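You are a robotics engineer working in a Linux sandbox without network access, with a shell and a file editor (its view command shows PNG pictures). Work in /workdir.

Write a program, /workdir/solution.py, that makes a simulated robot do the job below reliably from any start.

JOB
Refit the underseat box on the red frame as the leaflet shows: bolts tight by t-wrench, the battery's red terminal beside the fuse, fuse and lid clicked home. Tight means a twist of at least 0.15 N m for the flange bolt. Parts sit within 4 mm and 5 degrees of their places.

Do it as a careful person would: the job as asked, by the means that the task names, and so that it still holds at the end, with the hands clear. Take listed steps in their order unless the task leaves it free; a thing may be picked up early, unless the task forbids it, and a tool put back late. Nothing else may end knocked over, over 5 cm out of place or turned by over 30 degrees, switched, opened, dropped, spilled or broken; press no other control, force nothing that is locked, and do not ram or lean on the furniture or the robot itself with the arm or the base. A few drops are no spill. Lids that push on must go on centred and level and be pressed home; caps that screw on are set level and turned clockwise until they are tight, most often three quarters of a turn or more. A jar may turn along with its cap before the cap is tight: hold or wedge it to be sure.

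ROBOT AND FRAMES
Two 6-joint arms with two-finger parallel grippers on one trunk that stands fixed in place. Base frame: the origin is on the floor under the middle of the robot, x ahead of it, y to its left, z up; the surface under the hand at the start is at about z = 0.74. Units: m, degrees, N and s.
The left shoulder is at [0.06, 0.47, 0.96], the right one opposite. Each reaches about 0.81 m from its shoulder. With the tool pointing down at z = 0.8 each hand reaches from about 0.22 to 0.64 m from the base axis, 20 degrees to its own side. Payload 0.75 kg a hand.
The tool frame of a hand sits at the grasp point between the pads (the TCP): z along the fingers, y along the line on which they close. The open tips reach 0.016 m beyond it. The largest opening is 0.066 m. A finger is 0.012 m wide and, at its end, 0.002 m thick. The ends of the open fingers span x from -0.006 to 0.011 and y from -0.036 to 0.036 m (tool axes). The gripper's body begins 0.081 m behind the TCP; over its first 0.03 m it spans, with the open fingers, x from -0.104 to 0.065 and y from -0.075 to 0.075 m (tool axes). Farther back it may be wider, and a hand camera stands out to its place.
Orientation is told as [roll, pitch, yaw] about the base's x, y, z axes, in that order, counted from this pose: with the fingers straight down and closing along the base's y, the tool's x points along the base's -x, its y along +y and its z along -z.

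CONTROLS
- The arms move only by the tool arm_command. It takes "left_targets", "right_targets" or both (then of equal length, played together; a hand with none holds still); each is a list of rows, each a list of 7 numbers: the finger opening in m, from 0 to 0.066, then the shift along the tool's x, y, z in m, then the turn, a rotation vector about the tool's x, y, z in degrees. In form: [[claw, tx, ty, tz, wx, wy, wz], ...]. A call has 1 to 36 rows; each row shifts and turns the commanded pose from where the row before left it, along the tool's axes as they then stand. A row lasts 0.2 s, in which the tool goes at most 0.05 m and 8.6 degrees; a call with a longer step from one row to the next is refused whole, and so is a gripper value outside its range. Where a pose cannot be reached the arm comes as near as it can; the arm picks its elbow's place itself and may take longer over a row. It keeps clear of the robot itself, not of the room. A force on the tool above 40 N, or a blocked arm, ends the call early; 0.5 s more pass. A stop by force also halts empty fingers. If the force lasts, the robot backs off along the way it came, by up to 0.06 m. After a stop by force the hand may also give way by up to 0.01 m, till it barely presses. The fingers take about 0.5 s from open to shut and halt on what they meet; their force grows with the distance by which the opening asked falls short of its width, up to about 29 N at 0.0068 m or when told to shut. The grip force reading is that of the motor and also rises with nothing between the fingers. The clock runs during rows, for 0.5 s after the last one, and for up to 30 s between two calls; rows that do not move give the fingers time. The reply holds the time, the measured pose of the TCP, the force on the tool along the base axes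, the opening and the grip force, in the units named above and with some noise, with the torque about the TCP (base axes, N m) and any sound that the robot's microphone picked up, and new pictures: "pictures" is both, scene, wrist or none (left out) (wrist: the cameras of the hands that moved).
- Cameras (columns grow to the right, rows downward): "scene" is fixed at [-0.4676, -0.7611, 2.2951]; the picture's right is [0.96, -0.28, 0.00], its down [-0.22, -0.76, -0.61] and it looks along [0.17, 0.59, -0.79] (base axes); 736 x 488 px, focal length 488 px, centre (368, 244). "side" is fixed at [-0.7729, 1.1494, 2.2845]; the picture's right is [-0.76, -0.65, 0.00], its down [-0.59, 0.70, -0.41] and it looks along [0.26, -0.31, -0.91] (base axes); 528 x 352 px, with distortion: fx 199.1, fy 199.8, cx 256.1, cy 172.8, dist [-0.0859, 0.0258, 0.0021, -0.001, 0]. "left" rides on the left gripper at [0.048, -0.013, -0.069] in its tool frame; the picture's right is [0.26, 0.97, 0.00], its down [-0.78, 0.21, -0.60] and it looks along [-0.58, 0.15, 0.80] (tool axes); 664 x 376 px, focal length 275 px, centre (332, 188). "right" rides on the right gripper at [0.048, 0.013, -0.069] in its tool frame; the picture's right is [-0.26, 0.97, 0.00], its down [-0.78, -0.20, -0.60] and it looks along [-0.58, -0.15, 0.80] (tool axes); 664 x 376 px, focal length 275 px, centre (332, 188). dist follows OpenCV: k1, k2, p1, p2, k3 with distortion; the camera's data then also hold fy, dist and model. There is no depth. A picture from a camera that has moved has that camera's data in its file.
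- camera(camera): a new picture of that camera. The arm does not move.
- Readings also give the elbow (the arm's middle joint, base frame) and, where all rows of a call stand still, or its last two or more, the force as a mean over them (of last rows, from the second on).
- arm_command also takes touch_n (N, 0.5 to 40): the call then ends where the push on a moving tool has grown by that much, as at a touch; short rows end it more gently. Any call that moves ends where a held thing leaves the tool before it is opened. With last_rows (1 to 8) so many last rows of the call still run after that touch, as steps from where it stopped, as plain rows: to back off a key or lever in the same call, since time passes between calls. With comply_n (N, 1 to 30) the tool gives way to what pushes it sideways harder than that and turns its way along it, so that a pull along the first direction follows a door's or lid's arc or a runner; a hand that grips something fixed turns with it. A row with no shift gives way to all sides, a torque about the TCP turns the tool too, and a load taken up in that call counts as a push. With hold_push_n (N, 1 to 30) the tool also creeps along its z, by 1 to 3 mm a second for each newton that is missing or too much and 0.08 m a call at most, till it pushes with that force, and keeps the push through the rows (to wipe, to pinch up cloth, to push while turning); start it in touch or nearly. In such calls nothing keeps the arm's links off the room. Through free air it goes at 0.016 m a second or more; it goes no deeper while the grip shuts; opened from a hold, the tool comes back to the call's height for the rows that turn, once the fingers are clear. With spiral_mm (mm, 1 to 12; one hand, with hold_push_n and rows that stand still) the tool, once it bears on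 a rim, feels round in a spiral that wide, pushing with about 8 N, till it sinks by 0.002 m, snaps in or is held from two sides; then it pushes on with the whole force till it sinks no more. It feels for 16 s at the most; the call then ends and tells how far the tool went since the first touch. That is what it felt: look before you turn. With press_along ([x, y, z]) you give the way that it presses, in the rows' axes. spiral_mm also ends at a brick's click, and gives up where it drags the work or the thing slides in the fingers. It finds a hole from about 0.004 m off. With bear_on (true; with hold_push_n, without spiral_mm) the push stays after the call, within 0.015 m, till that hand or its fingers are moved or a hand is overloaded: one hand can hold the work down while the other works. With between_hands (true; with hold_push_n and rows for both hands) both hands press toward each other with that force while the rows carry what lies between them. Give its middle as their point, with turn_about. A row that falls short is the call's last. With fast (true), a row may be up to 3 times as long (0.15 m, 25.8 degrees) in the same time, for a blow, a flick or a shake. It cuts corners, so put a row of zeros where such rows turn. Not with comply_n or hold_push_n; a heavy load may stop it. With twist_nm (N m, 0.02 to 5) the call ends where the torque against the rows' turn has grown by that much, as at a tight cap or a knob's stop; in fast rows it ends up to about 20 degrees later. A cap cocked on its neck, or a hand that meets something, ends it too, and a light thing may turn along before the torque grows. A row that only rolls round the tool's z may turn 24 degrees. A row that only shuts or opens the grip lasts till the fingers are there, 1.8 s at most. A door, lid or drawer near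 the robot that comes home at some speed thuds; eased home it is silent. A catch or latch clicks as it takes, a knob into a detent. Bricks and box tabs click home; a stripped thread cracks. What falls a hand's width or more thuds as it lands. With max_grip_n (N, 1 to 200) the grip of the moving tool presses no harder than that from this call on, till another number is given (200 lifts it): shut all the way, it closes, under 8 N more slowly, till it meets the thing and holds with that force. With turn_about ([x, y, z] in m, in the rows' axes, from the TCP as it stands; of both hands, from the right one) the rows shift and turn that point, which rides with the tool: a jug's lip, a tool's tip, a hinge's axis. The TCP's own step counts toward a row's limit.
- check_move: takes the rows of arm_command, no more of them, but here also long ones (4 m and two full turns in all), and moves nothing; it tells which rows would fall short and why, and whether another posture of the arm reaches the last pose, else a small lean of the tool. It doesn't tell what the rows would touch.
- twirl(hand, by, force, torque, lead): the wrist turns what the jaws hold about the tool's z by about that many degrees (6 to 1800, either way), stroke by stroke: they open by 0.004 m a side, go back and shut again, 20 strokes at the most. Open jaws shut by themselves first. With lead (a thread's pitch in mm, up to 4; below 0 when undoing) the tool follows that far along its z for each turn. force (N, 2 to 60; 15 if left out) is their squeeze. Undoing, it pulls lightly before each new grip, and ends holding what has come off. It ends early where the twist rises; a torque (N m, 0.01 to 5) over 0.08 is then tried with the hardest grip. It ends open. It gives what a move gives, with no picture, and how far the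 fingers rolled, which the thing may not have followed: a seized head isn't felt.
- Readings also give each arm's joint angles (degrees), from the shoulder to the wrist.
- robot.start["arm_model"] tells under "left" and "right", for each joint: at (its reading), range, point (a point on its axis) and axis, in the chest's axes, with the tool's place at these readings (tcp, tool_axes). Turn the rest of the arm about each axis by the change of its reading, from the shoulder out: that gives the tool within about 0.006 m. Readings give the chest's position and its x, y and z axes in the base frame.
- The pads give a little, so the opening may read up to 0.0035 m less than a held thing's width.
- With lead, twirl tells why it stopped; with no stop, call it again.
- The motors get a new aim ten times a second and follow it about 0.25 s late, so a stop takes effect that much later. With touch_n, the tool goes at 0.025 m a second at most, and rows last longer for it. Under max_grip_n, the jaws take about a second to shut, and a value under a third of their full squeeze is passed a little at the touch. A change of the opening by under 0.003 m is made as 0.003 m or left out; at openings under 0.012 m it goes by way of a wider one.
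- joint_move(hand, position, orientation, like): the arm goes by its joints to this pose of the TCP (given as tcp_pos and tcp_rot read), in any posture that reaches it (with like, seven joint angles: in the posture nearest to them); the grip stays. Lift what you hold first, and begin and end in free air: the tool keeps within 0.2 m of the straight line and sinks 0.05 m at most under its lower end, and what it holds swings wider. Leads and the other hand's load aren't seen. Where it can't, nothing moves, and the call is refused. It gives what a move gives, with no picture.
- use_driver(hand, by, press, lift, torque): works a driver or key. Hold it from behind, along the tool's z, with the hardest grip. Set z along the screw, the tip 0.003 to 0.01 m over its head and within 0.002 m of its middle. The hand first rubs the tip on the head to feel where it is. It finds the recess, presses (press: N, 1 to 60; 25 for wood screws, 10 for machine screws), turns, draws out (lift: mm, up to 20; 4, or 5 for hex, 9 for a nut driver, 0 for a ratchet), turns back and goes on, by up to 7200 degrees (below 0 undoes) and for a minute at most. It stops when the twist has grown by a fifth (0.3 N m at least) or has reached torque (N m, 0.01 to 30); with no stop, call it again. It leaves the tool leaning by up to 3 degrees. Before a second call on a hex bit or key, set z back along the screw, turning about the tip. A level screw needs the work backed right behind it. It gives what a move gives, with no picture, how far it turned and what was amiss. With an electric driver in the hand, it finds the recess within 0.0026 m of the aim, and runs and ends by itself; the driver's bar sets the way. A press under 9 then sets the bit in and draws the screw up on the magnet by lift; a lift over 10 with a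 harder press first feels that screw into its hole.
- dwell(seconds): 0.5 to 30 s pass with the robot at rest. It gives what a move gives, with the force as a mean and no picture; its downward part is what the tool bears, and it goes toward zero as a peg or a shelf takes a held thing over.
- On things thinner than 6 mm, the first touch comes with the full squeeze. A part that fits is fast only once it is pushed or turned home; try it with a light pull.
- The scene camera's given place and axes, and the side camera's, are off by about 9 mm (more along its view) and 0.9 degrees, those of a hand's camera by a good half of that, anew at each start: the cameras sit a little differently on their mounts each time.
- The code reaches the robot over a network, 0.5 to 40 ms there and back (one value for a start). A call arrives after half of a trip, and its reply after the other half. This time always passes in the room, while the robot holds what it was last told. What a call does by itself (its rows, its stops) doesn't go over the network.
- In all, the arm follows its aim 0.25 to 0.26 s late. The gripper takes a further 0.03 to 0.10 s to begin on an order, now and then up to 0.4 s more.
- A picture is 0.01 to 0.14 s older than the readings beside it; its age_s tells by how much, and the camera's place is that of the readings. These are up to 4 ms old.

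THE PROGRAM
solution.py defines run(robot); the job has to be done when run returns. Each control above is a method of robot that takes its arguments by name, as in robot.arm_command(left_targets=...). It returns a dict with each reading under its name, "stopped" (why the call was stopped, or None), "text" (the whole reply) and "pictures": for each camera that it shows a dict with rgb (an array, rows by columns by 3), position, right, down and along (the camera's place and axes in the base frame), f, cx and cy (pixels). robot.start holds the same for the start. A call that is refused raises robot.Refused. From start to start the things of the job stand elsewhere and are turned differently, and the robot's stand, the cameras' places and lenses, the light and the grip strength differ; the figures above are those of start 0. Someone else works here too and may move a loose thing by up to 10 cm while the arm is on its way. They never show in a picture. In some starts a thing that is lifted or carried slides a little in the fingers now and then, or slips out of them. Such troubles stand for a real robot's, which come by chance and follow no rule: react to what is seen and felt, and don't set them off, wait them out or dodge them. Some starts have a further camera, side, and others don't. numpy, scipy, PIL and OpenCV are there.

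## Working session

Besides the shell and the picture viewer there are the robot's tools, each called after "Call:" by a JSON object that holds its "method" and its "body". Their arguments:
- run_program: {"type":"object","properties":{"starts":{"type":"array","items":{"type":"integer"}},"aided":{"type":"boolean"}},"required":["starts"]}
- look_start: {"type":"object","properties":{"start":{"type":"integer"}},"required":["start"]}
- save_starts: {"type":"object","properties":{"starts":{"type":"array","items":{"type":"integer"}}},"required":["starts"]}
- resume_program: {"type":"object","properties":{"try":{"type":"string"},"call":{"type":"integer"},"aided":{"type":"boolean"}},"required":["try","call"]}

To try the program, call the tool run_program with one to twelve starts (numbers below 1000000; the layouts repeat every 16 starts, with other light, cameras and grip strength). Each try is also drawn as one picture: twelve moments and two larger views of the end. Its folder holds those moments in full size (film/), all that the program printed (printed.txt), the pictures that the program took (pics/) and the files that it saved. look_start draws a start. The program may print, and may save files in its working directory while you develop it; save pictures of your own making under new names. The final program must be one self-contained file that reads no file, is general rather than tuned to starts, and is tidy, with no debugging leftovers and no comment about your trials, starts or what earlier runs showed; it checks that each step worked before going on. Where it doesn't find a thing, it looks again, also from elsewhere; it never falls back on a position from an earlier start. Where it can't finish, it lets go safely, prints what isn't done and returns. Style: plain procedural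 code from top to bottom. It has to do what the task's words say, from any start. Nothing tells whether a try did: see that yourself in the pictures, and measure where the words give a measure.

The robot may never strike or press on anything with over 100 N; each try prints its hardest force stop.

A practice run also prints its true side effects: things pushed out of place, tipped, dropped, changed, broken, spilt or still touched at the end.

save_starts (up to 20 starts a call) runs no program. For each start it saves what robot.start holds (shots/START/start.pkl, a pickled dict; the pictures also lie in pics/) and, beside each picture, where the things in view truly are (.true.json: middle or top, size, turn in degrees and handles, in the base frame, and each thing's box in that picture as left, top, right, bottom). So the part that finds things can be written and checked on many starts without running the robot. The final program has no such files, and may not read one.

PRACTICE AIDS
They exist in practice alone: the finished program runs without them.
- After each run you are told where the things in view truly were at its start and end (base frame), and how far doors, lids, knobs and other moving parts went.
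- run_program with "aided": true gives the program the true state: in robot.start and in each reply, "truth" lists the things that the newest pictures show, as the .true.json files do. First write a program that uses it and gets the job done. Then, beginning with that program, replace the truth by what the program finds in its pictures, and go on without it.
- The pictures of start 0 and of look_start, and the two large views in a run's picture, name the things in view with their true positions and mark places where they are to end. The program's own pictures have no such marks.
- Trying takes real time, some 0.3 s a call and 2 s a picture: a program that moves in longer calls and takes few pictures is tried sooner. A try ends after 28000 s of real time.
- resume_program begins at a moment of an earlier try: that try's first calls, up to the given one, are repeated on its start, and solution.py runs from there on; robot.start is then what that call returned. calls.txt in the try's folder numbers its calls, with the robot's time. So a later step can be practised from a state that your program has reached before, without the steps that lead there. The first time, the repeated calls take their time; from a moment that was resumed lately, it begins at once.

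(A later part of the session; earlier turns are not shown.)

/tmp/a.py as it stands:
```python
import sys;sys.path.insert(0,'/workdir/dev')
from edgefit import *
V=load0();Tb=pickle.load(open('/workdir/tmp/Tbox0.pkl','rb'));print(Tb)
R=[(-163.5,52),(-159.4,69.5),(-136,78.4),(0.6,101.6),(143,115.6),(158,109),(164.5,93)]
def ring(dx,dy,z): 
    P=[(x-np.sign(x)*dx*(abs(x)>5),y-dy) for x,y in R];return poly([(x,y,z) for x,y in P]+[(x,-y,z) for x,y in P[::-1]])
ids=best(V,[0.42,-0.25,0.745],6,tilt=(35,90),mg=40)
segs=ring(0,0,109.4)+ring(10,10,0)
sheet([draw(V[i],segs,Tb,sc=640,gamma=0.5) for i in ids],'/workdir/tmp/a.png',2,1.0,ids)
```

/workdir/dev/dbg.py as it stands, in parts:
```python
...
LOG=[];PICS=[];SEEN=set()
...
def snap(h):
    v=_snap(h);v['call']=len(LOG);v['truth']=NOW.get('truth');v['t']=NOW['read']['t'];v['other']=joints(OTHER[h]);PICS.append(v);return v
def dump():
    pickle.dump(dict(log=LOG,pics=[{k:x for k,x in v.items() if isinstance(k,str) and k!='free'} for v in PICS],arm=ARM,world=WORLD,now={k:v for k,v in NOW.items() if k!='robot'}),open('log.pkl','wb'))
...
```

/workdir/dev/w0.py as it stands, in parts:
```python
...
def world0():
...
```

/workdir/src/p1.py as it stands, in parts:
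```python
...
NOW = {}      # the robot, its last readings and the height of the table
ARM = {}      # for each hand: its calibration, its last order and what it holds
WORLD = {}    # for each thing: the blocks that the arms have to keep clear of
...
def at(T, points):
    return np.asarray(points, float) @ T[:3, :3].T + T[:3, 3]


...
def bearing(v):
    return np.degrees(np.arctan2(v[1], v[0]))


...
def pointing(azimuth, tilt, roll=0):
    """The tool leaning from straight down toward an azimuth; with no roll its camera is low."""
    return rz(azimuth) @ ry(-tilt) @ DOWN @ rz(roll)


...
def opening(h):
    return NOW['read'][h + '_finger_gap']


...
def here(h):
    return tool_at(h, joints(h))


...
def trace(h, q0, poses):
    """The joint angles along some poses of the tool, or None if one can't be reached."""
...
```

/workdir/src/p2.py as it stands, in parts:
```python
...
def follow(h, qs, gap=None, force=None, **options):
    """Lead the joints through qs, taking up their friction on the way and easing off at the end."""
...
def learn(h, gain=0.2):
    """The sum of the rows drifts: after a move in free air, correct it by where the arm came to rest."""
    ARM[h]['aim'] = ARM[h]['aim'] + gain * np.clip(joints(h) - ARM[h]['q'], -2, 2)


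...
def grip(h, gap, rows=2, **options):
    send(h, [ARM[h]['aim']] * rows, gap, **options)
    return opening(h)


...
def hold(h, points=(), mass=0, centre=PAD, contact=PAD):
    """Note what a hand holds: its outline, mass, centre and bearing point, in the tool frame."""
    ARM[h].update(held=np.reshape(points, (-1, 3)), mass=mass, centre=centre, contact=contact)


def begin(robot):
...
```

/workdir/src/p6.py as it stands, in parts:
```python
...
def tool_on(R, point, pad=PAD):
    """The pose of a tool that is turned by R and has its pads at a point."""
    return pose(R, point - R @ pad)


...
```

```bash
cd /workdir && cat src/p6.py dev/dbg.py dev/c1.py dev/w0.py dev/mk.sh dev/off.py dev/sh.py
```

```text
# ---------------------------------------------------------------- the bolts

BOLT = shape(1.5, prism(ring(5.77, 6), 1.3, 9), prism(ring(7, 24), 0, 1.3, True), prism(ring(2.5, 16), -10, 0, True))
BOLT_RESTS = ((106, 30), (100, 0), (65, 0), (65, 30), (180, 0))    # tilt of the axis, turn of the head


def resting(model, R, place):
    """The pose of a shape that is turned by R and lies on the surface at `place`."""
    points = model['points'] @ R.T
    return pose(R, place - [*(points[:, :2].min(0) + points[:, :2].max(0)) / 2, points[:, 2].min()])


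def fit_bolt(views, place, reach=4, solids=()):
    """The pose and score of a bolt that lies within `reach` mm of a place on a surface."""
    grid = np.pad(lattice((-reach, reach), (-reach, reach), (0, 0), 0.8) / MM, ((0, 0), (0, 3)))
    found = []
    for tilt, roll in BOLT_RESTS:
        for yaw in range(0, 60 if tilt == 180 else 360, 15):
            T = resting(BOLT, rz(yaw) @ ry(tilt) @ rz(roll), place)
            scores = edge_scores(views, BOLT, T, grid, 1, solids)[0]
            found.append((scores.max(), shift(grid[scores.argmax(), :3] * MM) @ T))
    found.sort(key=lambda f: -f[0])
    fits = [refine(views, BOLT, T, [0.8, 0.8, 0.5, 3, 3, 5], (1, 1, 0, 0, 0), solids) for _, T in found[:5]]
    return max(fits, key=lambda f: f[1])


def tool_on(R, point, pad=PAD):
    """The pose of a tool that is turned by R and has its pads at a point."""
    return pose(R, point - R @ pad)


def facing(direction, closing):
    """The turn of a tool that points along a direction and closes along another."""
    z = unit(direction)
    y = unit(closing - z * (z @ closing))
    return np.c_[np.cross(y, z), y, z]


def lowered(T, floor):
    """A tool's pose, moved along its fingers until their tips are at the height `floor`."""
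    return T @ up((floor - at(T, FINGER[:6])[:, 2].min()) / T[2, 2])


def pinch(h, T, gap, rise=0.03):
    """Go to T from above with the fingers open by `gap`, shut them and give their opening."""
    travel(h, solve(h, up(rise) @ T, solve(h, T)), gap)
    line(h, up(0.008) @ T, step=0.008)
    learn(h)
    settle(h, PAD, at(T, PAD) + 0.008 * Z)
    line(h, T, step=0.003)
    settle(h, PAD, at(T, PAD), 0.0007, (1, 1, 0.7), 3)
    return grip(h, 0)
import pickle,time,traceback
np.set_printoptions(suppress=True,linewidth=200,precision=3)
LOG=[];PICS=[];SEEN=set()
_call,_snap=call,snap
def call(control,**kw):
    r=_call(control,**kw)
    if 'truth' in r: NOW['truth']=r['truth']
    for l in r['text'].split('\n'):
        k=l.split(':')[0]
        if not any(s in k for s in('_tcp','_force','_torque','_gap','_joint','_elbow','chest','allow a turn','mean force','age_s','camera','picture','taken','stops so far')) and k!='t' and l.strip(): print('   [%d %s] %s'%(len(LOG)+1,control,l[:300]))
    LOG.append((control,kw,{k:v for k,v in r.items() if k not in('pictures',)}))
    return r
def snap(h):
    v=_snap(h);v['call']=len(LOG);v['truth']=NOW.get('truth');v['t']=NOW['read']['t'];v['other']=joints(OTHER[h]);PICS.append(v);return v
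def dump():
    pickle.dump(dict(log=LOG,pics=[{k:x for k,x in v.items() if isinstance(k,str) and k!='free'} for v in PICS],arm=ARM,world=WORLD,now={k:v for k,v in NOW.items() if k!='robot'}),open('log.pkl','wb'))
def desc(T): return '%s tilt %.1f az %.1f yaw %.1f'%((T[:3,3]*1000).round(1),slant(T[:3,2]),bearing(T[:3,2]),bearing(T[:3,0]))
def show(tag,h):
    r=NOW['read'];print('[%d]'%len(LOG),tag,'t',r['t'],'pad',(at(here(h),PAD)*1000).round(1),'miss',((at(here(h),PAD)-at(goal(h),PAD))*1000).round(1),'dq',(joints(h)-ARM[h]['q']).round(1),'F',r[h+'_wrist_force'],'M',r[h+'_ft_torque'],'gap',r[h+'_finger_gap'],r[h+'_finger_force'])
def tell(*names):
    for t in NOW.get('truth') or []:
        if any(n in t['name'] for n in names): print('   truth',t['name'],t['centre'],t['yaw'],t['tilt'],{k:v for k,v in t.items() if k not in('name','centre','yaw','tilt','size','box','foot_top_z')})
CAL0={'left': [[[0.9999943636691281, -2.0338773502605604e-06, 0.0033574731329892886, -0.003693138008813282], [-2.0186292014430084e-06, 0.9999992715647055, 0.0012070070353430776, -0.00081097867687141], [-0.003357473142191629, -0.001207007009745371, 0.9999936352338338, 0.0001311308975937564], [0.0, 0.0, 0.0, 1.0]], [0.009377562655685205, -0.22942476725354088, 0.023165195957371012, -1.1417151811031452, -0.6606617414953423, -0.7450148819300392], [[0.25588899602231063, -0.774700370591897, -0.5782388412407722, 0.04571000190414391], [0.966694181234524, 0.2020830063405818, 0.1570503693585764, -0.01796082074180329], [-0.004814735922853892, -0.5991675845313474, 0.8006091580570781, -0.06873155877107152], [0.0, 0.0, 0.0, 1.0]]], 'right': [[[0.9999993744848844, 2.2480466228275324e-06, 0.0011184921931581798, -0.0015264205069410938], [8.788118003148053e-07, 0.9999960923215105, -0.002795593127887514, 0.0020141169837981088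], [-0.001118494107073986, 0.0027955923621458935, 0.9999954668068637, 0.0007216153676465886], [0.0, 0.0, 0.0, 1.0]], [-1.093090390037809, -0.17736440953963323, 0.06587688583546414, 2.2762113440533307, 0.840269941433388, 0.20913971875781032], [[-0.257008678370147, -0.7696150600176691, -0.5844991006292736, 0.04062178490813924], [0.9664090175361876, -0.204430440571883, -0.1557620165262574, 0.008386367999507968], [0.00038738504181698273, -0.604897391597604, 0.7963033313827362, -0.0672490237945147], [0.0, 0.0, 0.0, 1.0]]]}
FRAME0=pose(rz(-90),[0.4938,0.0475,0.74])
def world0():
    for h in HANDS: ARM[h]['base'],ARM[h]['offsets'],ARM[h]['mount']=[np.array(a) for a in CAL0[h]]
    F=FRAME0;I=np.eye(4)
    WORLD['frame']=[block(F,(-200,-160),(-78,78),(0,124)),block(F,(160,200),(-112,112),(0,124)),block(F,(-205,205),(-135,135),(0,12))]+[block(F@shift([0,s*0.1,0])@pose(rz(s*a)),xs,sorted((-4*s,22*s)),(0,124)) for s in(1,-1) for a,xs in((5.6,(0,170)),(9.6,(-170,0)))]+[block(F,(-58,-53),(-90,90),(0,114))]
    WORLD['rack']=[block(I,(357,417),(286,496),(740,748)),block(I,(373,401),(303,445),(740,761.5))]
    WORLD['stand']=[block(I,(366,426),(503,571),(740,750)),block(I,(378,414),(519,555),(740,797))]
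    WORLD['wrench']=[block(I,(391,401),(532,542),(790,913)),block(I,(306,486),(532,542),(903,913))]
    WORLD['battery']=[block(pose(rz(-114),[0.5455,0.349,0.74]),(-20,20),(-57,57),(0,94))]
    WORLD['lid']=[block(pose(rz(169),[0.598,0.503,0.74]),(-53,53),(-87,87),(0,4)),block(pose(rz(169),[0.598,0.503,0.74]),(15,25),(-26,26),(0,19))]
    WORLD['fuse']=[block(shift([0.308,0.22,0.74]),(-20,20),(-20,20),(0,17))]
    WORLD['room']=[block(I,(690,900),(160,610),(740,1010)),block(I,(-600,510),(-1000,-620),(0,2000)),block(I,(-100,100),(-330,330),(0,1100))]
#!/bin/bash
# usage: mk.sh [dev modules...]  -> solution.py = src/p*.py + dev modules
cd /workdir; f=""; for a in "$@"; do f="$f dev/$a.py"; done; cat src/p*.py $f > solution.py; python -c "import ast;ast.parse(open('solution.py').read())"
"offline access to the program's functions"
import pickle,sys,glob,time,json
for _f in sorted(glob.glob('/workdir/src/p*.py')): exec(compile(open(_f).read(),_f,'exec'))
exec(open('/workdir/dev/c0.py').read().split('def cal0')[0])
np.set_printoptions(precision=4,suppress=True,linewidth=200)
class Dummy:
    def __init__(s,n): s.start=pickle.load(open(f'/workdir/shots/{n}/start.pkl','rb'))
    def joint_move(s,**k): return s.start
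def cal0():
    for h in HANDS: ARM[h]['base'],ARM[h]['offsets'],ARM[h]['mount']=[np.array(a) for a in CAL0[h]]
begin(Dummy(0));cal0()
def rundir(run): return glob.glob('/workdir/runs/%03d_*'%int(run))[0] if str(run).isdigit() else '/workdir/runs/'+run
def oldviews(run,calls=None):
    L=pickle.load(open(rundir(run)+'/log.pkl','rb'));V=[]
    for i,(n,kw,e,cmd) in enumerate(L):
        if 't' in e: NOW['read']=e
        for h,p in e.get('pictures',{}).items():
            if h in HANDS and (calls is None or i in calls): V.append(place_view(dict(hand=h,rgb=p['rgb'],q=joints(h),gap=opening(h),call=i)))
    return V
def gam(im,g=0.7): return (255*(im/255)**g).astype(np.uint8)
def overlay(v,model,T,size=300,margin=12,g=0.8,solids=(),col=(0,255,0)):
    P,n,w=seen_edges(v,model,T,solids);al=project(v['camera'],at(T,model['points']))
    c=np.clip((al.min(0)+al.max(0))/2,0,[663,375]);r=min(np.ptp(al,axis=0).max()/2+margin,330);s=size/(2*r)
    M=np.array([[s,0,size/2-s*c[0]],[0,s,size/2-s*c[1]]])
    im=cv2.warpAffine(gam(v['rgb'],g),M,(size,size),flags=cv2.INTER_CUBIC)
    for p in project(v['camera'],P)*s+M[:,2]: cv2.circle(im,tuple(np.clip(p*4,-9999,9999).round().astype(int).tolist()),4,col,-1,shift=2)
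    return im
def sheet(ims,cols=4,sc=1,labels=None,out='/workdir/tmp/a.png'):
    ims=[cv2.resize(np.ascontiguousarray(i),None,fx=sc,fy=sc,interpolation=cv2.INTER_AREA if sc<1 else cv2.INTER_CUBIC) for i in ims]
    h=max(i.shape[0] for i in ims);w=max(i.shape[1] for i in ims)
    M=np.zeros((h*((len(ims)+cols-1)//cols),w*cols,3),np.uint8)
    for j,i in enumerate(ims):
        if i.ndim==2: i=np.dstack([i]*3)
        i=i.copy()
        if labels is not None: cv2.putText(i,str(labels[j]),(3,14),0,0.5,(255,255,0),1)
        M[(j//cols)*h:(j//cols)*h+i.shape[0],(j%cols)*w:(j%cols)*w+i.shape[1]]=i
    cv2.imwrite(out,M[:,:,::-1])
def desc(T): return '%s tilt %.1f az %.1f yaw %.1f'%((T[:3,3]*1000).round(1),slant(T[:3,2]),bearing(T[:3,2]),bearing(T[:3,0]))
def load(run):
    D=pickle.load(open(rundir(run)+'/log.pkl','rb'));ARM.update(D['arm']);WORLD.clear();WORLD.update(D['world']);NOW.update(D['now'])
    for v in D['pics']: v['free']=free_pixels(v['hand'],v['gap'])
    return D['pics'],D['log']
from off import *
V,L=load(sys.argv[1])
sel=sys.argv[2] if len(sys.argv)>2 else ':'
if ':' in sel: V=eval('V[%s]'%sel)
elif '-' in sel: a,b=map(int,sel.split('-'));V=[v for v in V if a<=v['call']<=b]
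else: V=[v for c in sel.split(',') for v in V if v['call']==int(c)]
cols=int(sys.argv[3]) if len(sys.argv)>3 else 3
sc=float(sys.argv[4]) if len(sys.argv)>4 else 0.75
crop=eval(sys.argv[5]) if len(sys.argv)>5 else (0,664,0,376)
sheet([gam(v['rgb'][crop[2]:crop[3],crop[0]:crop[1]]) for v in V],cols,sc,['%d %s'%(v['call'],v['hand'][0]) for v in V])
```

```bash
cd /workdir && for f in e9 e10 e11 e12 e13 bx; do echo "#### $f"; cat dev/$f.py; done; tail -20 runs/023_start0/calls.txt
```

```text
#### e9
def run(robot):
    begin(robot);world0()
    try:
        park('right');h='left'
        c=np.array([0.4316,0.4125,0.74])
        V=look(h,c+0.007*Z,0.14,2);B,s=fit_bolt(V,c);print(desc(B),s)
        axis=unit(B[:3,2]*[1,1,0]);across=np.cross(Z,axis);opts=[]
        for lean,flip in product((0,-15,15,-30,30),(1,-1)):
            T=lowered(tool_on(facing(-rot(across,lean)@Z,flip*across),at(B,[0,0,0.003])),0.7405);q=solve(h,T)
            if q is not None: opts.append((min(clearance(h,q,0.024,tips=0.02),0.015)-abs(lean)*1e-5,lean,flip,T));print(lean,flip,q.round(),opts[-1][0])
        T=max(opts,key=lambda o:o[0])[3]
        print('gap',pinch(h,T,0.024));show('pinch',h);v=snap(h);tell('bolt')
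        G=inv(here(h))@B
        line(h,up(0.04)@T);snap(h);tell('bolt')
        S=pose(rz(100-bearing(axis))@B[:3,:3],[0.30,0.03,B[2,3]])
        T=S@inv(G);travel(h,solve(h,up(0.03)@T));line(h,T,step=0.005);settle(h,PAD,at(T,PAD),0.001,(0.3,0.3,1));show('lay',h)
        grip(h,0.024);snap(h);line(h,up(0.04)@T,step=0.01);v=snap(h);tell('bolt')
        c=S[:3,3]*[1,1,0]+0.74*Z
        B,s=fit_bolt([v]+look(h,c+0.007*Z,0.13,1),c,8);print(desc(B),s)
        axis=unit(B[:3,2]*[1,1,0]);across=np.cross(Z,axis)
        R=pointing(bearing(-axis),43,180)
        T=lowered(tool_on(R,at(B,[0,0,0.005])),0.7403);q=solve(h,T);print(q,clearance(h,q,0.024,tips=0.02))
        print('gap',pinch(h,T,0.024));show('pinch',h);v=snap(h);tell('bolt')
        G=inv(here(h))@B;print('in hand',desc(G))
        line(h,up(0.04)@T);v=snap(h);tell('bolt')
        B,s=refine([v],BOLT,v['tool']@G,[1,1,1,5,5,5]);G=inv(v['tool'])@B;print('in hand',desc(G),s)
        travel(h,solve(h,pose(pointing(-60,60),[0.42,0.1,0.98])))
        v=snap(h)
        for w in look('right',at(here(h)@G,[0,0,0]),0.14,2,tilts=(60,75,90,105)): pass
        print('G',G.tolist())
    finally: dump()
#### e10
def run(robot):
    begin(robot);world0()
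    try:
        h='left';ARM[h]['gap']=0
        G=pose(ry(-119),[0.0072,0.0003,0.0152]);tip=at(G,[0,0,-0.0097])
        collar=np.array([0.4477,0.2291,0.864]);hole=np.array([0.4449,0.2299,0.8588])
        R=pointing(-50,61);print((R@G[:3,2]))
        T=tool_on(R,collar,tip)
        look('right',collar,0.17,1,tilts=(60,70))
        travel(h,solve(h,up(0.03)@T));snap(h)
        line(h,up(0.004)@T,step=0.008);learn(h);settle(h,tip,collar+0.004*Z,0.0004)
        def st(tag):
            show(tag,h);print('   tip',((at(here(h),tip)-collar)*1000).round(1));snap(h);tell('bolt','box');snap('right')
        st('hover')
        line(h,up(-0.004)@T,step=0.003);st('in 4')
        line(h,up(-0.008)@T,step=0.003);st('in 8')
        T=tool_on(R,hole,tip)
        for k in(2,4,7):
            follow(h,[solve(h,up(-0.002)@T)],force=np.array([-0.4,0.1,-0.3])*k);st('drag %d'%k)
    finally: dump()
#### e11
def run(robot):
    begin(robot);world0()
    try:
        h='left';ARM[h]['gap']=0
        G=pose(ry(-119),[0.0072,0.0003,0.0152]);tip=at(G,[0,0,-0.0097])
        collar=np.array([0.4477,0.2291,0.864]);hole=np.array([0.4455,0.2295,0.8588])
        def st(tag):
            show(tag,h);print('   tip',((at(here(h),tip)-hole)*1000).round(1));snap(h);snap('right')
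            for t in NOW['truth']:
                if 'bolt' in t['name'] and t['centre'][2]>0.8 or 'box' in t['name']: print('       ',t['centre'],t['yaw'],t['tilt'],t['foot_top_z'])
        def swing(a0,a1,dz,**k):
            qs=trace(h,ARM[h]['q'],[tool_on(pointing(a,61),hole+Z*dz,tip) for a in np.linspace(a0,a1,int(abs(a1-a0)/6)+2)[1:]])
            print(least_room(h,qs,0.02,('other arm',),0.02));follow(h,qs,**k)
        st('start')
        swing(-50,-108,-0.004);st('turn')
        for i in range(7):
            follow(h,[joints(h)]);grip(h,0.022);st('open')
            swing(-108,-48,0.0);learn(h);settle(h,tip,hole,0.0007,tries=3);st('back')
            grip(h,0);st('shut')
            swing(-48,-108,-0.003);st('turn')
        follow(h,[joints(h)]);grip(h,0.022);line(h,up(0.03)@goal(h));st('end')
    finally: dump()
#### e12
WRENCH=shape(4,prism(ring(4.5,16),28,160,True),prism(ring(8.5,24),0,28,True))
def run(robot):
    begin(robot);world0()
    try:
        h='left'
        hole=np.array([0.4455,0.2295,0.868])
        V=look(h,hole,0.12,2,skip=('frame',))
        fits=[refine(V,BOLT,pose(rz(a),hole),[1,1,1,0.3,0.3,10]) for a in(0,20,40)]
        for T,s in fits: print(desc(T),s)
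        park('right')
        W=np.array([0.396,0.537,0.748]);pad=np.array([0.0027,0,0.004])
        del WORLD['wrench']
        best=[]
        for az in range(-90,100,15):
            T=tool_on(pointing(az,90),W+0.098*Z,pad);q=solve(h,T);q2=solve(h,T@up(-0.05))
            if q is not None and q2 is not None: print(az,q.round(),q2.round(),clearance(h,q,0.04))
        T=tool_on(pointing(60,90),W+0.098*Z,pad)
        world0();travel(h,solve(h,T@up(-0.06)),0.04);snap(h);del WORLD['wrench']
        line(h,T,step=0.01);learn(h);settle(h,pad,at(T,pad));snap(h)
        print(grip(h,0));show('shut',h);snap(h);tell('wrench')
        G=inv(here(h))@shift(W)
        hold(h,at(G,np.r_[lattice((0,0),(0,0),(0,160)),lattice((-90,90),(0,0),(160,160))]),0.19,at(G,[0,0,0.12]),at(G,[0,0,0]))
        line(h,up(0.07)@T,step=0.008);show('up',h);snap(h);tell('wrench')
        T=pose(pointing(-60,90),[0.40,0.12,1.13]);travel(h,solve(h,T));show('mid',h);snap(h);tell('wrench')
        print('G',G.tolist())
        c=at(here(h)@G,[0,0,0]);print(c)
        for tl in((130,140),(90,),(90,)):
            for v in look('right',c,0.13,1,tilts=tl): print(desc(v['camera']));tell('wrench')
    finally: dump()
#### e13
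def run(robot):
    begin(robot);world0()
    try:
        h='left';ARM[h]['gap']=0;del WORLD['wrench']
        G=np.array([[-0.0037, -0.01272, -0.99991, 0.1003], [-0.91386, 0.40602, -0.00179, 0.001], [0.40601, 0.91377, -0.01313, 0.0047], [0.0, 0.0, 0.0, 1.0]]);tip=G[:3,3]
        held=at(G,np.r_[lattice((0,0),(0,0),(0,160)),lattice((-90,90),(0,0),(160,160))])
        hold(h,held,0.19,at(G,[0,0,0.12]),tip)
        top=np.array([0.4453,0.2293,0.8766])
        def st(tag):
            show(tag,h);print('   tip',((at(here(h),tip)-top)*1000).round(1));snap(h);snap('right')
            for t in NOW['truth']:
                if 'bolt' in t['name'] and t['centre'][2]>0.8 or 'wrench' in t['name']: print('       ',t['name'],t['centre'],t['yaw'],t['tilt'],t['foot_top_z'])
        def swing(a0,a1,dz,**k):
            qs=trace(h,ARM[h]['q'],[tool_on(pointing(a,90),top+Z*dz,tip) for a in np.linspace(a0,a1,int(abs(a1-a0)/6)+2)[1:]])
            follow(h,qs,**k)
        park('right')
        T=tool_on(pointing(10,90),top,tip)
        travel(h,solve(h,up(0.03)@T));print(ARM[h]['q'])
        look('right',top+0.01*Z,0.17,1,tilts=(60,70),skip=('frame',))
        line(h,up(0.003)@T,step=0.008);learn(h);settle(h,tip,top+0.003*Z,0.0004);st('hover')
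        line(h,up(-0.004)@T,step=0.003);st('touch')
        for a in range(10,-80,-15):
            swing(a,a-15,-0.008);st('a %d'%(a-15))
    finally: dump()
#### bx
def wall_grip(x,lean,flip,depth=0.028):
    a=np.radians(5.6);t=np.array([np.cos(a),-np.sin(a),0]);n=np.array([-np.sin(a),-np.cos(a),0])
    d=np.radians(4.5);u=Z*np.cos(d)+n*np.sin(d);n=n*np.cos(d)-Z*np.sin(d)
    z=-(u*np.cos(np.radians(lean))+t*np.sin(np.radians(lean)))
    rim=np.array([x,-(0.0996+x*0.098),0.1094])
    return frame(z,n*flip,rim-u*(depth-0.016*np.cos(np.radians(lean))))
B0=pose(rz(-29.2),[0.5469,-0.3218,0.74])
B1=pose(rz(-90),[0.4938,0.0475,0.753])
264 298.6 s camera
265 298.7 s camera
266 300.2 s arm_command
267 300.2 s camera
268 300.3 s camera
269 301.8 s arm_command
270 301.8 s camera
271 301.9 s camera
272 303.4 s arm_command
273 303.4 s camera
274 303.4 s camera
275 305.0 s arm_command
276 305.0 s camera
277 305.0 s camera
278 306.6 s arm_command
279 306.6 s camera
280 306.6 s camera
281 308.2 s arm_command
282 308.2 s camera
283 308.2 s camera
```

```bash
cd /workdir && cat runs/023_start0/printed.txt | cut -c1-260 | tail -50; cat dev/truth.py; python dev/truth.py 2>/dev/null | head -40
```

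```text
[-56.416  15.427 123.683 -70.509 -74.243  39.382]
[14] hover t 296.8 pad [451.5 224.2 978.9] miss [0. 0. 0.] dq [0. 0. 0. 0. 0. 0.] F [-0.2, -0.8, -3.9] M [-0.02, -0.2, 0.29] gap 0.008 28.7
   tip [ 0.5 -0.8  4.7]
        flange bolt [0.445, 0.232, 0.867] 12.0 0 [0.858, 0.877]
        short t-wrench [0.444, 0.227, 0.963] -57.0 3 [0.878, 1.048]
[17] touch t 298.6 pad [453.2 228.7 974.6] miss [ 0.5 -0.9  4.4] dq [ 0.  -0.1 -0.1  0.7 -0.6  0.2] F [0.5, 0.7, -0.8] M [0.06, -0.15, -0.02] gap 0.008 28.6
   tip [ 2.  -0.3  0.3]
        flange bolt [0.445, 0.232, 0.867] 12.0 0 [0.858, 0.877]
        short t-wrench [0.446, 0.231, 0.959] -55.0 1 [0.876, 1.042]
[20] a -5 t 300.2 pad [453.3 227.6 970. ] miss [ 0.8 -0.   3.8] dq [ 0.1 -0.1 -0.2  0.3 -0.5  0.1] F [2.8, -4.5, -2.2] M [0.02, -0.03, 0.14] gap 0.0066 29.2
   tip [ 2.1 -0.1 -4.3]
        flange bolt [0.445, 0.232, 0.867] 0.0 0 [0.858, 0.877]
        short t-wrench [0.444, 0.231, 0.955] -66.0 1 [0.872, 1.037]
[23] a -20 t 301.8 pad [452.8 225.4 968.4] miss [ 1.  -0.5  2.2] dq [-0.1  0.1 -0.3 -0.1 -0.5  0.3] F [2.0, -2.5, -4.4] M [-0.05, -0.17, 0.17] gap 0.0066 28.6
   tip [ 2.  -0.6 -5.9]
        flange bolt [0.445, 0.232, 0.867] -15.0 0 [0.858, 0.877]
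        short t-wrench [0.444, 0.232, 0.953] -81.0 1 [0.87, 1.036]
[26] a -35 t 303.4 pad [452.2 224.3 968.2] miss [ 1.4 -0.   2. ] dq [-0.   0.1 -0.2 -0.3 -0.3 -0.2] F [1.8, -1.6, 0.6] M [0.11, 0.24, 0.09] gap 0.0066 29.0
   tip [ 1.8 -1.  -6.1]
        flange bolt [0.445, 0.232, 0.867] -29.0 0 [0.858, 0.877]
        short t-wrench [0.444, 0.232, 0.953] -95.0 1 [0.87, 1.036]
[29] a -50 t 305.0 pad [449.1 224.2 968.1] miss [-0.2  1.1  1.9] dq [-0.2 -0.1  0.3 -1.  -0.6  0.5] F [-3.5, 0.1, -1.5] M [-0.03, -0.05, 0.09] gap 0.0066 28.7
   tip [ 0.4  0.2 -6.2]
        flange bolt [0.445, 0.232, 0.867] -45.0 0 [0.858, 0.877]
        short t-wrench [0.443, 0.234, 0.953] -109.0 2 [0.869, 1.036]
[32] a -65 t 306.6 pad [448.5 223.4 967.3] miss [1.1 1.2 1.1] dq [ 0.   0.2  0.2 -1.  -0.6  0.1] F [-0.9, -0.4, -3.2] M [-0.28, -0.11, -0.02] gap 0.0063 29.2
   tip [ 0.6 -0.4 -7. ]
        flange bolt [0.445, 0.232, 0.867] -60.0 0 [0.858, 0.877]
        short t-wrench [0.444, 0.235, 0.952] -124.0 2 [0.867, 1.036]
[35] a -80 t 308.2 pad [446.3 222.5 966.8] miss [0.8 0.5 0.6] dq [ 0.   0.1  0.3 -0.8 -0.2  0.1] F [-4.9, 0.5, -1.0] M [0.25, 0.01, 0.26] gap 0.0063 29.4
   tip [ 0.2 -0.4 -7.5]
        flange bolt [0.445, 0.232, 0.867] -74.0 0 [0.858, 0.876]
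        short t-wrench [0.445, 0.235, 0.952] -139.0 2 [0.868, 1.036]
import json,glob,numpy as np
def truth(s):
    out={}
    for f in glob.glob(f'/workdir/shots/{s}/pics/*.true.json'):
        for t in json.load(open(f))['things']: out[(t['name'],tuple(t['centre']))]=t
    return list(out.values())
W=[(.395,.54),(.445,.39),(.445,.39),(.395,.54),(.445,.44),(.495,.49),(.445,.49),(.395,.44),(.345,.49),(.295,.39),(.345,.39),(.395,.44),(.445,.54),(.395,.54),(.395,.34),(.395,.44)]
if __name__=='__main__':
    for s in range(16):
        T=truth(s);print(s,W[s])
        for n in('underseat box','slim battery','battery lid','fuse block','flange bolt'):
            print('    ',n,[(t['centre'],t['yaw'],t['tilt']) for t in T if t['name']==n])
0 (0.395, 0.54)
     underseat box [([0.55, -0.319, 0.795], -29.0, 0)]
     slim battery [([0.544, 0.352, 0.787], -114.0, 0)]
     battery lid [([0.597, 0.506, 0.749], 169.0, 0)]
     fuse block [([0.307, 0.223, 0.748], -166.0, 87)]
     flange bolt [([0.442, 0.474, 0.747], -140.0, 106), ([0.388, 0.484, 0.755], -108.0, 100), ([0.429, 0.415, 0.747], 37.0, 106)]
1 (0.445, 0.39)
     underseat box [([0.561, -0.474, 0.795], -5.0, 0)]
     slim battery [([0.625, 0.154, 0.787], 74.0, 0)]
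     battery lid [([0.589, 0.307, 0.749], -94.0, 0)]
     fuse block [([0.472, 0.202, 0.753], 7.0, 96)]
     flange bolt [([0.354, 0.322, 0.747], 143.0, 106), ([0.394, 0.195, 0.749], -175.0, 180), ([0.341, 0.216, 0.747], 139.0, 106), ([0.375, 0.156, 0.747], 147.0, 106)]
2 (0.445, 0.39)
     underseat box [([0.626, -0.512, 0.795], 30.0, 0)]
     slim battery [([0.647, 0.164, 0.787], -49.0, 0)]
     battery lid [([0.574, 0.292, 0.749], -92.0, 0)]
     fuse block [([0.352, 0.134, 0.748], -7.0, 87)]
     flange bolt [([0.389, 0.214, 0.746], -146.0, 65), ([0.359, 0.253, 0.747], 128.0, 106), ([0.475, 0.179, 0.747], -126.0, 106), ([0.387, 0.081, 0.747], -46.0, 106)]
3 (0.395, 0.54)
     underseat box [([0.541, -0.334, 0.795], 166.0, 0)]
     slim battery [([0.627, 0.317, 0.787], -84.0, 0)]
     battery lid [([0.575, 0.446, 0.749], -97.0, 0)]
     fuse block [([0.497, 0.318, 0.748], 175.0, 87)]
     flange bolt [([0.454, 0.346, 0.747], -49.0, 106)]
4 (0.445, 0.44)
     underseat box [([0.699, -0.452, 0.795], -178.0, 0)]
     slim battery [([0.663, 0.227, 0.787], -80.0, 0)]
     battery lid [([0.633, 0.342, 0.749], -94.0, 0)]
     fuse block [([0.352, -0.098, 0.748], -123.0, 87)]
     flange bolt [([0.409, 0.264, 0.755], 166.0, 107), ([0.483, 0.251, 0.747], -37.0, 100), ([0.384, 0.184, 0.747], 22.0, 106)]
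5 (0.495, 0.49)
     underseat box [([0.514, -0.381, 0.795], -94.0, 0)]
     slim battery [([0.719, 0.259, 0.787], -122.0, 0)]
     battery lid [([0.651, 0.385, 0.749], -93.0, 0)]
     fuse block [([0.381, 0.125, 0.748], 139.0, 87)]
     flange bolt [([0.482, 0.405, 0.755], 114.0, 100), ([0.531, 0.334, 0.747], -146.0, 106), ([0.401, 0.307, 0.747], 124.0, 106), ([0.452, 0.215, 0.747], -144.0, 106)]
6 (0.445, 0.49)
     underseat box [([0.494, -0.441, 0.795], 26.0, 0)]
     slim battery [([0.635, 0.254, 0.787], -92.0, 0)]
     battery lid [([0.625, 0.407, 0.749], 93.0, 0)]
```

View /workdir/start0/pics/000_scene.png

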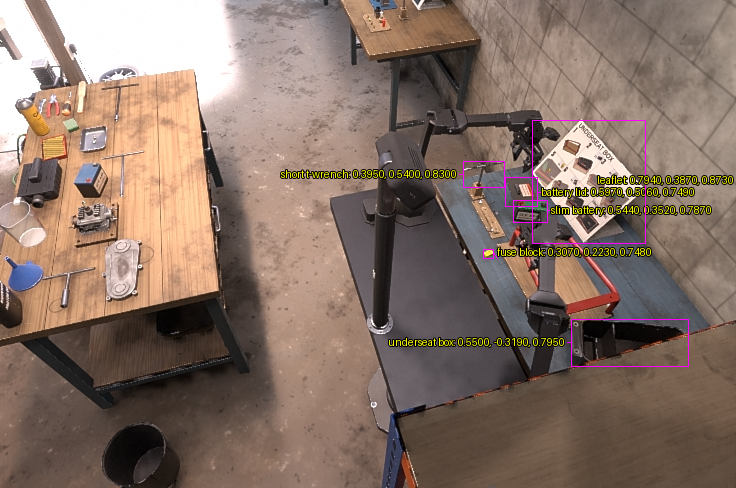

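```bash
cd /workdir && cat > dev/e14.py <<'EOF'
def run(robot):
    begin(robot);world0()
    try:
        h='left';ARM[h]['gap']=0;del WORLD['wrench']
        tip=np.array([0.1003,0.001,0.0047])
        hold(h)
        top=np.array([0.4453,0.2293,0.8766-0.0085])
        def st(tag,pic=True):
            r=NOW['read']
            if pic: snap(h)
            snap('right')
            b=[t for t in NOW['truth'] if 'bolt' in t['name'] and t['centre'][2]>0.8];w=[t for t in NOW['truth'] if 'wrench' in t['name']]
            print('[%d] %s t %.0f tip %s F %s M %s gap %s'%(len(LOG),tag,r['t'],((at(here(h),tip)-top)*1000).round(1),r[h+'_wrist_force'],r[h+'_ft_torque'],opening(h)),*[(t['centre'],t['yaw'],t['tilt']) for t in b+w])
        def swing(a0,a1,dz,**k):
            qs=trace(h,ARM[h]['q'],[tool_on(pointing(a,90),top+Z*dz,tip) for a in np.linspace(a0,a1,int(abs(a1-a0)/6)+2)[1:]])
            return follow(h,qs,**k)
        a=-80
        for i in range(22):
            grip(h,0.02)
            if i<3: st('open')
            swing(a,25,0);learn(h)
            st('back',i<3)
            grip(h,0)
            if i<3: st('shut')
            ok=swing(25,-89,0,twist_nm=0.1);st('turn %d'%i)
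            a=-89 if ok else bearing(here(h)[:3,2])
    finally: dump()
EOF
dev/mk.sh dbg c1 w0 e14
```

```text
(no output)
```

Call:
{"method": "resume_program", "body": {"try": "023_start0", "call": 281, "aided": true}}

```text
start 0: the program ran to its end; ended at 664 s after 171 calls; force stops 0; side effects: tub wrench is still touched; picture: runs/024_start0/film.png
truly, at the start (base frame, m): underseat box middle [0.55, -0.319, 0.795], turned -29.0 degrees; slim battery middle [0.544, 0.352, 0.787], turned -114.0 degrees; flange bolt middle [0.442, 0.474, 0.747], turned -140.0 degrees; flange bolt middle [0.388, 0.484, 0.755], turned -108.0 degrees; flange bolt middle [0.429, 0.415, 0.747], turned 37.0 degrees; fuse block middle [0.307, 0.223, 0.748], turned -166.0 degrees; battery lid middle [0.597, 0.506, 0.749], turned 169.0 degrees; short t-wrench middle [0.395, 0.54, 0.83], turned 0.0 degrees; leaflet middle [0.794, 0.387, 0.873], turned -88.0 degrees
truly, at the end (base frame, m): underseat box middle [0.496, 0.05, 0.809], turned -90.0 degrees; slim battery middle [0.544, 0.352, 0.787], turned -114.0 degrees; flange bolt middle [0.388, 0.484, 0.755], turned -108.0 degrees; flange bolt middle [0.363, 0.324, 0.755], turned 79.0 degrees; fuse block middle [0.307, 0.223, 0.748], turned -166.0 degrees; battery lid middle [0.597, 0.506, 0.749], turned 169.0 degrees; short t-wrench middle [0.444, 0.236, 0.948], turned -161.0 degrees; leaflet middle [0.794, 0.387, 0.873], turned -88.0 degrees
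 [-0.04, 0.25, -0.03] gap 0.0203 ([0.445, 0.232, 0.948], -19.0, 0)
[108] turn 12 t 519 tip [ 0.4 -2.4  0.8] F [-2.8, -0.2, 0.4] M [-0.06, 0.0, 0.17] gap 0.0066 ([0.444, 0.232, 0.948], -130.0, 1)
[111] back t 525 tip [ 0.3 -1.6  0.8] F [-3.4, 4.5, 0.0] M [-0.06, 0.11, -0.17] gap 0.0196 ([0.445, 0.232, 0.948], -130.0, 0)
[115] turn 13 t 536 tip [ 0.4 -2.8  0.8] F [-5.9, -1.7, -0.8] M [-0.02, -0.08, 0.15] gap 0.0056 ([0.444, 0.236, 0.948], -156.0, 3)
[118] back t 543 tip [ 1.  -0.6 -0. ] F [-2.5, 3.0, -2.5] M [0.11, -0.32, 0.11] gap 0.0196 ([0.445, 0.232, 0.948], -156.0, 0)
[122] turn 14 t 551 tip [ 0.4 -3.7  0. ] F [-5.9, -1.7, 0.7] M [0.12, -0.05, 0.32] gap 0.0053 ([0.444, 0.236, 0.948], -156.0, 3)
[125] back t 557 tip [ 2.  -1.6  1.1] F [-3.3, 6.0, 1.0] M [-0.09, 0.23, -0.23] gap 0.0203 ([0.445, 0.232, 0.948], -156.0, 0)
[129] turn 15 t 568 tip [ 0.5 -4.3  1.2] F [-2.5, -1.1, -0.1] M [-0.3, -0.04, -0.16] gap 0.0056 ([0.444, 0.236, 0.948], -158.0, 3)
[132] back t 574 tip [ 1.  -1.2  0.9] F [-0.6, 2.1, -0.2] M [0.07, -0.01, -0.08] gap 0.0206 ([0.445, 0.232, 0.948], -157.0, 0)
[136] turn 16 t 584 tip [ 0.3 -4.3  1. ] F [-4.0, -2.7, 0.9] M [-0.24, -0.08, 0.07] gap 0.0056 ([0.444, 0.235, 0.948], -159.0, 3)
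[139] back t 590 tip [ 1.7 -1.8  0.8] F [-2.1, 4.2, 1.8] M [-0.09, 0.27, -0.16] gap 0.0196 ([0.445, 0.232, 0.948], -158.0, 0)
[143] turn 17 t 600 tip [ 0.2 -3.6  0.9] F [-3.3, -2.5, 0.0] M [0.1, -0.08, 0.36] gap 0.0056 ([0.444, 0.236, 0.948], -159.0, 3)
[146] back t 607 tip [ 0.9 -1.7  0.7] F [-1.6, 3.6, 0.6] M [-0.04, 0.07, -0.09] gap 0.0196 ([0.445, 0.232, 0.948], -159.0, 0)
[150] turn 18 t 615 tip [ 0.4 -4.7  0.7] F [-0.1, -1.0, 1.1] M [-0.32, 0.05, -0.12] gap 0.0056 ([0.444, 0.236, 0.948], -160.0, 3)
[153] back t 621 tip [ 1.3 -2.   0.7] F [-2.5, 3.4, 0.0] M [0.01, 0.01, 0.04] gap 0.0206 ([0.445, 0.232, 0.948], -159.0, 0)
[157] turn 19 t 631 tip [ 0.4 -4.1  0.9] F [-4.4, -1.2, -0.3] M [-0.27, -0.06, 0.05] gap 0.0053 ([0.444, 0.236, 0.948], -160.0, 3)
[160] back t 637 tip [ 1.3 -2.   1.7] F [-3.1, 5.8, 1.6] M [-0.03, 0.16, -0.25] gap 0.0203 ([0.445, 0.232, 0.948], -159.0, 0)
[164] turn 20 t 648 tip [ 0.2 -4.4  1.9] F [-0.8, 0.0, -0.2] M [-0.26, -0.04, -0.22] gap 0.0056 ([0.444, 0.235, 0.948], -161.0, 3)
[167] back t 654 tip [ 0.9 -0.8  1.3] F [-2.4, 3.2, 0.8] M [-0.09, 0.21, -0.03] gap 0.0206 ([0.445, 0.232, 0.948], -160.0, 0)
[171] turn 21 t 664 tip [ 0.3 -4.6  1.3] F [-0.6, -0.3, 0.2] M [-0.35, -0.02, -0.12] gap 0.0056 ([0.444, 0.236, 0.948], -161.0, 3)
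```

```bash
cd /workdir && cut -c1-230 runs/024_start0/printed.txt | head -60; cd dev; python sh.py 24 '[0,1,2,3,4,5,6,7,-4,-3,-2,-1]' 3 0.7 2>/dev/null || python sh.py 24 0:9 3 0.7
```

```text
[5] open t 311 tip [ 0.1 -0.   1.2] F [-2.5, -0.5, -1.1] M [-0.11, 0.0, 0.05] gap 0.0203 ([0.445, 0.232, 0.952], -139.0, 0)
[8] back t 315 tip [-0.8  1.2 -1.2] F [-1.9, 3.9, 0.0] M [-0.03, 0.11, -0.15] gap 0.0203 ([0.445, 0.232, 0.952], -139.0, 0)
[11] shut t 317 tip [-0.3  0.5 -1. ] F [-1.5, 2.5, 0.3] M [-0.06, 0.1, -0.07] gap 0.0066 ([0.445, 0.232, 0.867], -74.0, 0) ([0.444, 0.231, 0.952], -133.0, 1)
[14] turn 0 t 326 tip [ 0.7  0.1 -1.3] F [-2.0, 0.1, 0.2] M [0.07, -0.07, 0.04] gap 0.0066 ([0.444, 0.234, 0.951], 115.0, 2)
[17] open t 327 tip [ 0.1 -0.1 -1. ] F [-2.4, 0.2, -0.3] M [0.31, -0.04, 0.09] gap 0.0196 ([0.445, 0.232, 0.951], 116.0, 0)
[20] back t 332 tip [-0.9  0.4  0. ] F [-1.8, 4.6, 1.0] M [-0.07, 0.18, -0.29] gap 0.0196 ([0.445, 0.232, 0.951], 116.0, 0)
[23] shut t 333 tip [-0.4 -0.4  0.1] F [-1.8, 2.2, 0.1] M [0.12, -0.12, -0.01] gap 0.008 ([0.445, 0.232, 0.951], 115.0, 0)
[26] turn 1 t 342 tip [ 0.6 -1.  -0.4] F [-0.9, 0.9, -0.3] M [-0.33, -0.05, -0.11] gap 0.0063 ([0.444, 0.234, 0.951], 7.0, 2)
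[29] open t 343 tip [ 0.6 -1.  -0.3] F [-1.3, 0.8, -2.6] M [-0.01, 0.03, -0.02] gap 0.0203 ([0.445, 0.232, 0.951], 7.0, 0)
[32] back t 348 tip [0.4 0.6 0.7] F [-2.6, 6.1, 1.8] M [-0.07, 0.16, -0.26] gap 0.0203 ([0.445, 0.232, 0.951], 7.0, 0)
[35] shut t 350 tip [0.5 1.1 0.6] F [-2.7, 5.4, 0.6] M [-0.03, 0.17, -0.16] gap 0.0066 ([0.445, 0.231, 0.951], 8.0, 1)
[38] turn 2 t 358 tip [ 0.7 -1.6  0.6] F [-2.6, 0.0, 0.3] M [-0.15, -0.02, 0.08] gap 0.0066 ([0.444, 0.233, 0.951], -103.0, 1)
[41] back t 364 tip [-0.6 -0.5 -0.1] F [-0.9, 4.2, -0.2] M [-0.07, 0.22, -0.22] gap 0.0206 ([0.445, 0.232, 0.951], -103.0, 0)
[45] turn 3 t 373 tip [ 0.6 -1.7 -0.3] F [-3.1, -0.3, -0.4] M [-0.17, -0.06, 0.01] gap 0.0063 ([0.444, 0.233, 0.95], 145.0, 1)
[48] back t 379 tip [ 1.4 -1.   0.5] F [-2.0, 4.7, 0.1] M [-0.1, 0.17, -0.27] gap 0.0203 ([0.445, 0.232, 0.95], 146.0, 0)
[52] turn 4 t 391 tip [ 0.5 -1.7  0.2] F [-5.0, 0.6, 0.2] M [-0.3, -0.07, -0.04] gap 0.0066 ([0.444, 0.232, 0.95], 32.0, 1)
[55] back t 397 tip [ 1.2 -0.1 -0. ] F [-1.4, 4.0, -1.5] M [0.07, -0.09, 0.02] gap 0.0196 ([0.445, 0.232, 0.95], 33.0, 0)
[59] turn 5 t 407 tip [ 0.7 -2.  -0.3] F [-3.4, -0.9, -0.6] M [0.0, 0.01, 0.26] gap 0.0066 ([0.444, 0.232, 0.95], -77.0, 1)
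[62] back t 413 tip [ 0.9 -1.3  1.1] F [-2.4, 5.3, 0.3] M [-0.03, 0.07, -0.17] gap 0.0196 ([0.445, 0.232, 0.95], -77.0, 0)
[66] turn 6 t 419 tip [ 0.4 -2.9  0.5] F [-3.9, -0.9, 0.4] M [0.06, -0.02, 0.3] gap 0.0066 ([0.444, 0.232, 0.949], 176.0, 0)
[69] back t 426 tip [ 1.5 -1.1 -0.1] F [-0.8, 4.3, 0.5] M [-0.02, 0.22, -0.24] gap 0.0196 ([0.445, 0.232, 0.949], 176.0, 0)
[73] turn 7 t 436 tip [ 0.4 -2.1 -0.5] F [-2.5, 0.5, -0.9] M [-0.16, -0.05, 0.04] gap 0.0066 ([0.444, 0.232, 0.949], 63.0, 1)
[76] back t 442 tip [ 1.3 -1.5  1.7] F [-3.8, 7.5, 2.0] M [-0.09, 0.19, -0.24] gap 0.0196 ([0.445, 0.232, 0.949], 64.0, 0)
[80] turn 8 t 452 tip [ 0.4 -2.9  1.4] F [-2.2, -0.1, -0.2] M [-0.25, -0.04, -0.02] gap 0.0066 ([0.444, 0.232, 0.949], -47.0, 0)
[83] back t 458 tip [ 0.8 -0.7  1.1] F [-4.3, 5.4, 1.1] M [-0.14, 0.2, -0.17] gap 0.0206 ([0.445, 0.232, 0.949], -47.0, 0)
[87] turn 9 t 469 tip [ 0.6 -3.1  0.7] F [-4.3, -1.8, 0.7] M [0.07, 0.04, 0.26] gap 0.0066 ([0.445, 0.232, 0.948], -160.0, 0)
[90] back t 475 tip [ 0.9 -1.9  0.3] F [-2.9, 5.9, 0.9] M [-0.07, 0.14, -0.11] gap 0.0196 ([0.445, 0.232, 0.949], -159.0, 0)
[94] turn 10 t 486 tip [ 0.5 -2.2  0.5] F [-6.4, -0.2, -0.5] M [-0.08, 0.03, 0.1] gap 0.0066 ([0.445, 0.232, 0.948], 92.0, 0)
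[97] back t 492 tip [ 1.1 -1.8  0.5] F [-3.4, 3.8, 0.0] M [-0.05, 0.16, -0.1] gap 0.0196 ([0.445, 0.232, 0.948], 92.0, 0)
[101] turn 11 t 503 tip [ 0.8 -1.5  0.1] F [-3.5, -0.5, -1.1] M [0.24, 0.02, 0.31] gap 0.0063 ([0.444, 0.233, 0.948], -19.0, 1)
[104] back t 509 tip [ 1.8 -2.2  1.1] F [-1.8, 3.0, 0.3] M [-0.04, 0.25, -0.03] gap 0.0203 ([0.445, 0.232, 0.948], -19.0, 0)
[108] turn 12 t 519 tip [ 0.4 -2.4  0.8] F [-2.8, -0.2, 0.4] M [-0.06, 0.0, 0.17] gap 0.0066 ([0.444, 0.232, 0.948], -130.0, 1)
[111] back t 525 tip [ 0.3 -1.6  0.8] F [-3.4, 4.5, 0.0] M [-0.06, 0.11, -0.17] gap 0.0196 ([0.445, 0.232, 0.948], -130.0, 0)
[115] turn 13 t 536 tip [ 0.4 -2.8  0.8] F [-5.9, -1.7, -0.8] M [-0.02, -0.08, 0.15] gap 0.0056 ([0.444, 0.236, 0.948], -156.0, 3)
[118] back t 543 tip [ 1.  -0.6 -0. ] F [-2.5, 3.0, -2.5] M [0.11, -0.32, 0.11] gap 0.0196 ([0.445, 0.232, 0.948], -156.0, 0)
[122] turn 14 t 551 tip [ 0.4 -3.7  0. ] F [-5.9, -1.7, 0.7] M [0.12, -0.05, 0.32] gap 0.0053 ([0.444, 0.236, 0.948], -156.0, 3)
[125] back t 557 tip [ 2.  -1.6  1.1] F [-3.3, 6.0, 1.0] M [-0.09, 0.23, -0.23] gap 0.0203 ([0.445, 0.232, 0.948], -156.0, 0)
[129] turn 15 t 568 tip [ 0.5 -4.3  1.2] F [-2.5, -1.1, -0.1] M [-0.3, -0.04, -0.16] gap 0.0056 ([0.444, 0.236, 0.948], -158.0, 3)
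[132] back t 574 tip [ 1.  -1.2  0.9] F [-0.6, 2.1, -0.2] M [0.07, -0.01, -0.08] gap 0.0206 ([0.445, 0.232, 0.948], -157.0, 0)
[136] turn 16 t 584 tip [ 0.3 -4.3  1. ] F [-4.0, -2.7, 0.9] M [-0.24, -0.08, 0.07] gap 0.0056 ([0.444, 0.235, 0.948], -159.0, 3)
[139] back t 590 tip [ 1.7 -1.8  0.8] F [-2.1, 4.2, 1.8] M [-0.09, 0.27, -0.16] gap 0.0196 ([0.445, 0.232, 0.948], -158.0, 0)
[143] turn 17 t 600 tip [ 0.2 -3.6  0.9] F [-3.3, -2.5, 0.0] M [0.1, -0.08, 0.36] gap 0.0056 ([0.444, 0.236, 0.948], -159.0, 3)
[146] back t 607 tip [ 0.9 -1.7  0.7] F [-1.6, 3.6, 0.6] M [-0.04, 0.07, -0.09] gap 0.0196 ([0.445, 0.232, 0.948], -159.0, 0)
[150] turn 18 t 615 tip [ 0.4 -4.7  0.7] F [-0.1, -1.0, 1.1] M [-0.32, 0.05, -0.12] gap 0.0056 ([0.444, 0.236, 0.948], -160.0, 3)
[153] back t 621 tip [ 1.3 -2.   0.7] F [-2.5, 3.4, 0.0] M [0.01, 0.01, 0.04] gap 0.0206 ([0.445, 0.232, 0.948], -159.0, 0)
[157] turn 19 t 631 tip [ 0.4 -4.1  0.9] F [-4.4, -1.2, -0.3] M [-0.27, -0.06, 0.05] gap 0.0053 ([0.444, 0.236, 0.948], -160.0, 3)
[160] back t 637 tip [ 1.3 -2.   1.7] F [-3.1, 5.8, 1.6] M [-0.03, 0.16, -0.25] gap 0.0203 ([0.445, 0.232, 0.948], -159.0, 0)
[164] turn 20 t 648 tip [ 0.2 -4.4  1.9] F [-0.8, 0.0, -0.2] M [-0.26, -0.04, -0.22] gap 0.0056 ([0.444, 0.235, 0.948], -161.0, 3)
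[167] back t 654 tip [ 0.9 -0.8  1.3] F [-2.4, 3.2, 0.8] M [-0.09, 0.21, -0.03] gap 0.0206 ([0.445, 0.232, 0.948], -160.0, 0)
[171] turn 21 t 664 tip [ 0.3 -4.6  1.3] F [-0.6, -0.3, 0.2] M [-0.35, -0.02, -0.12] gap 0.0056 ([0.444, 0.236, 0.948], -161.0, 3)
```

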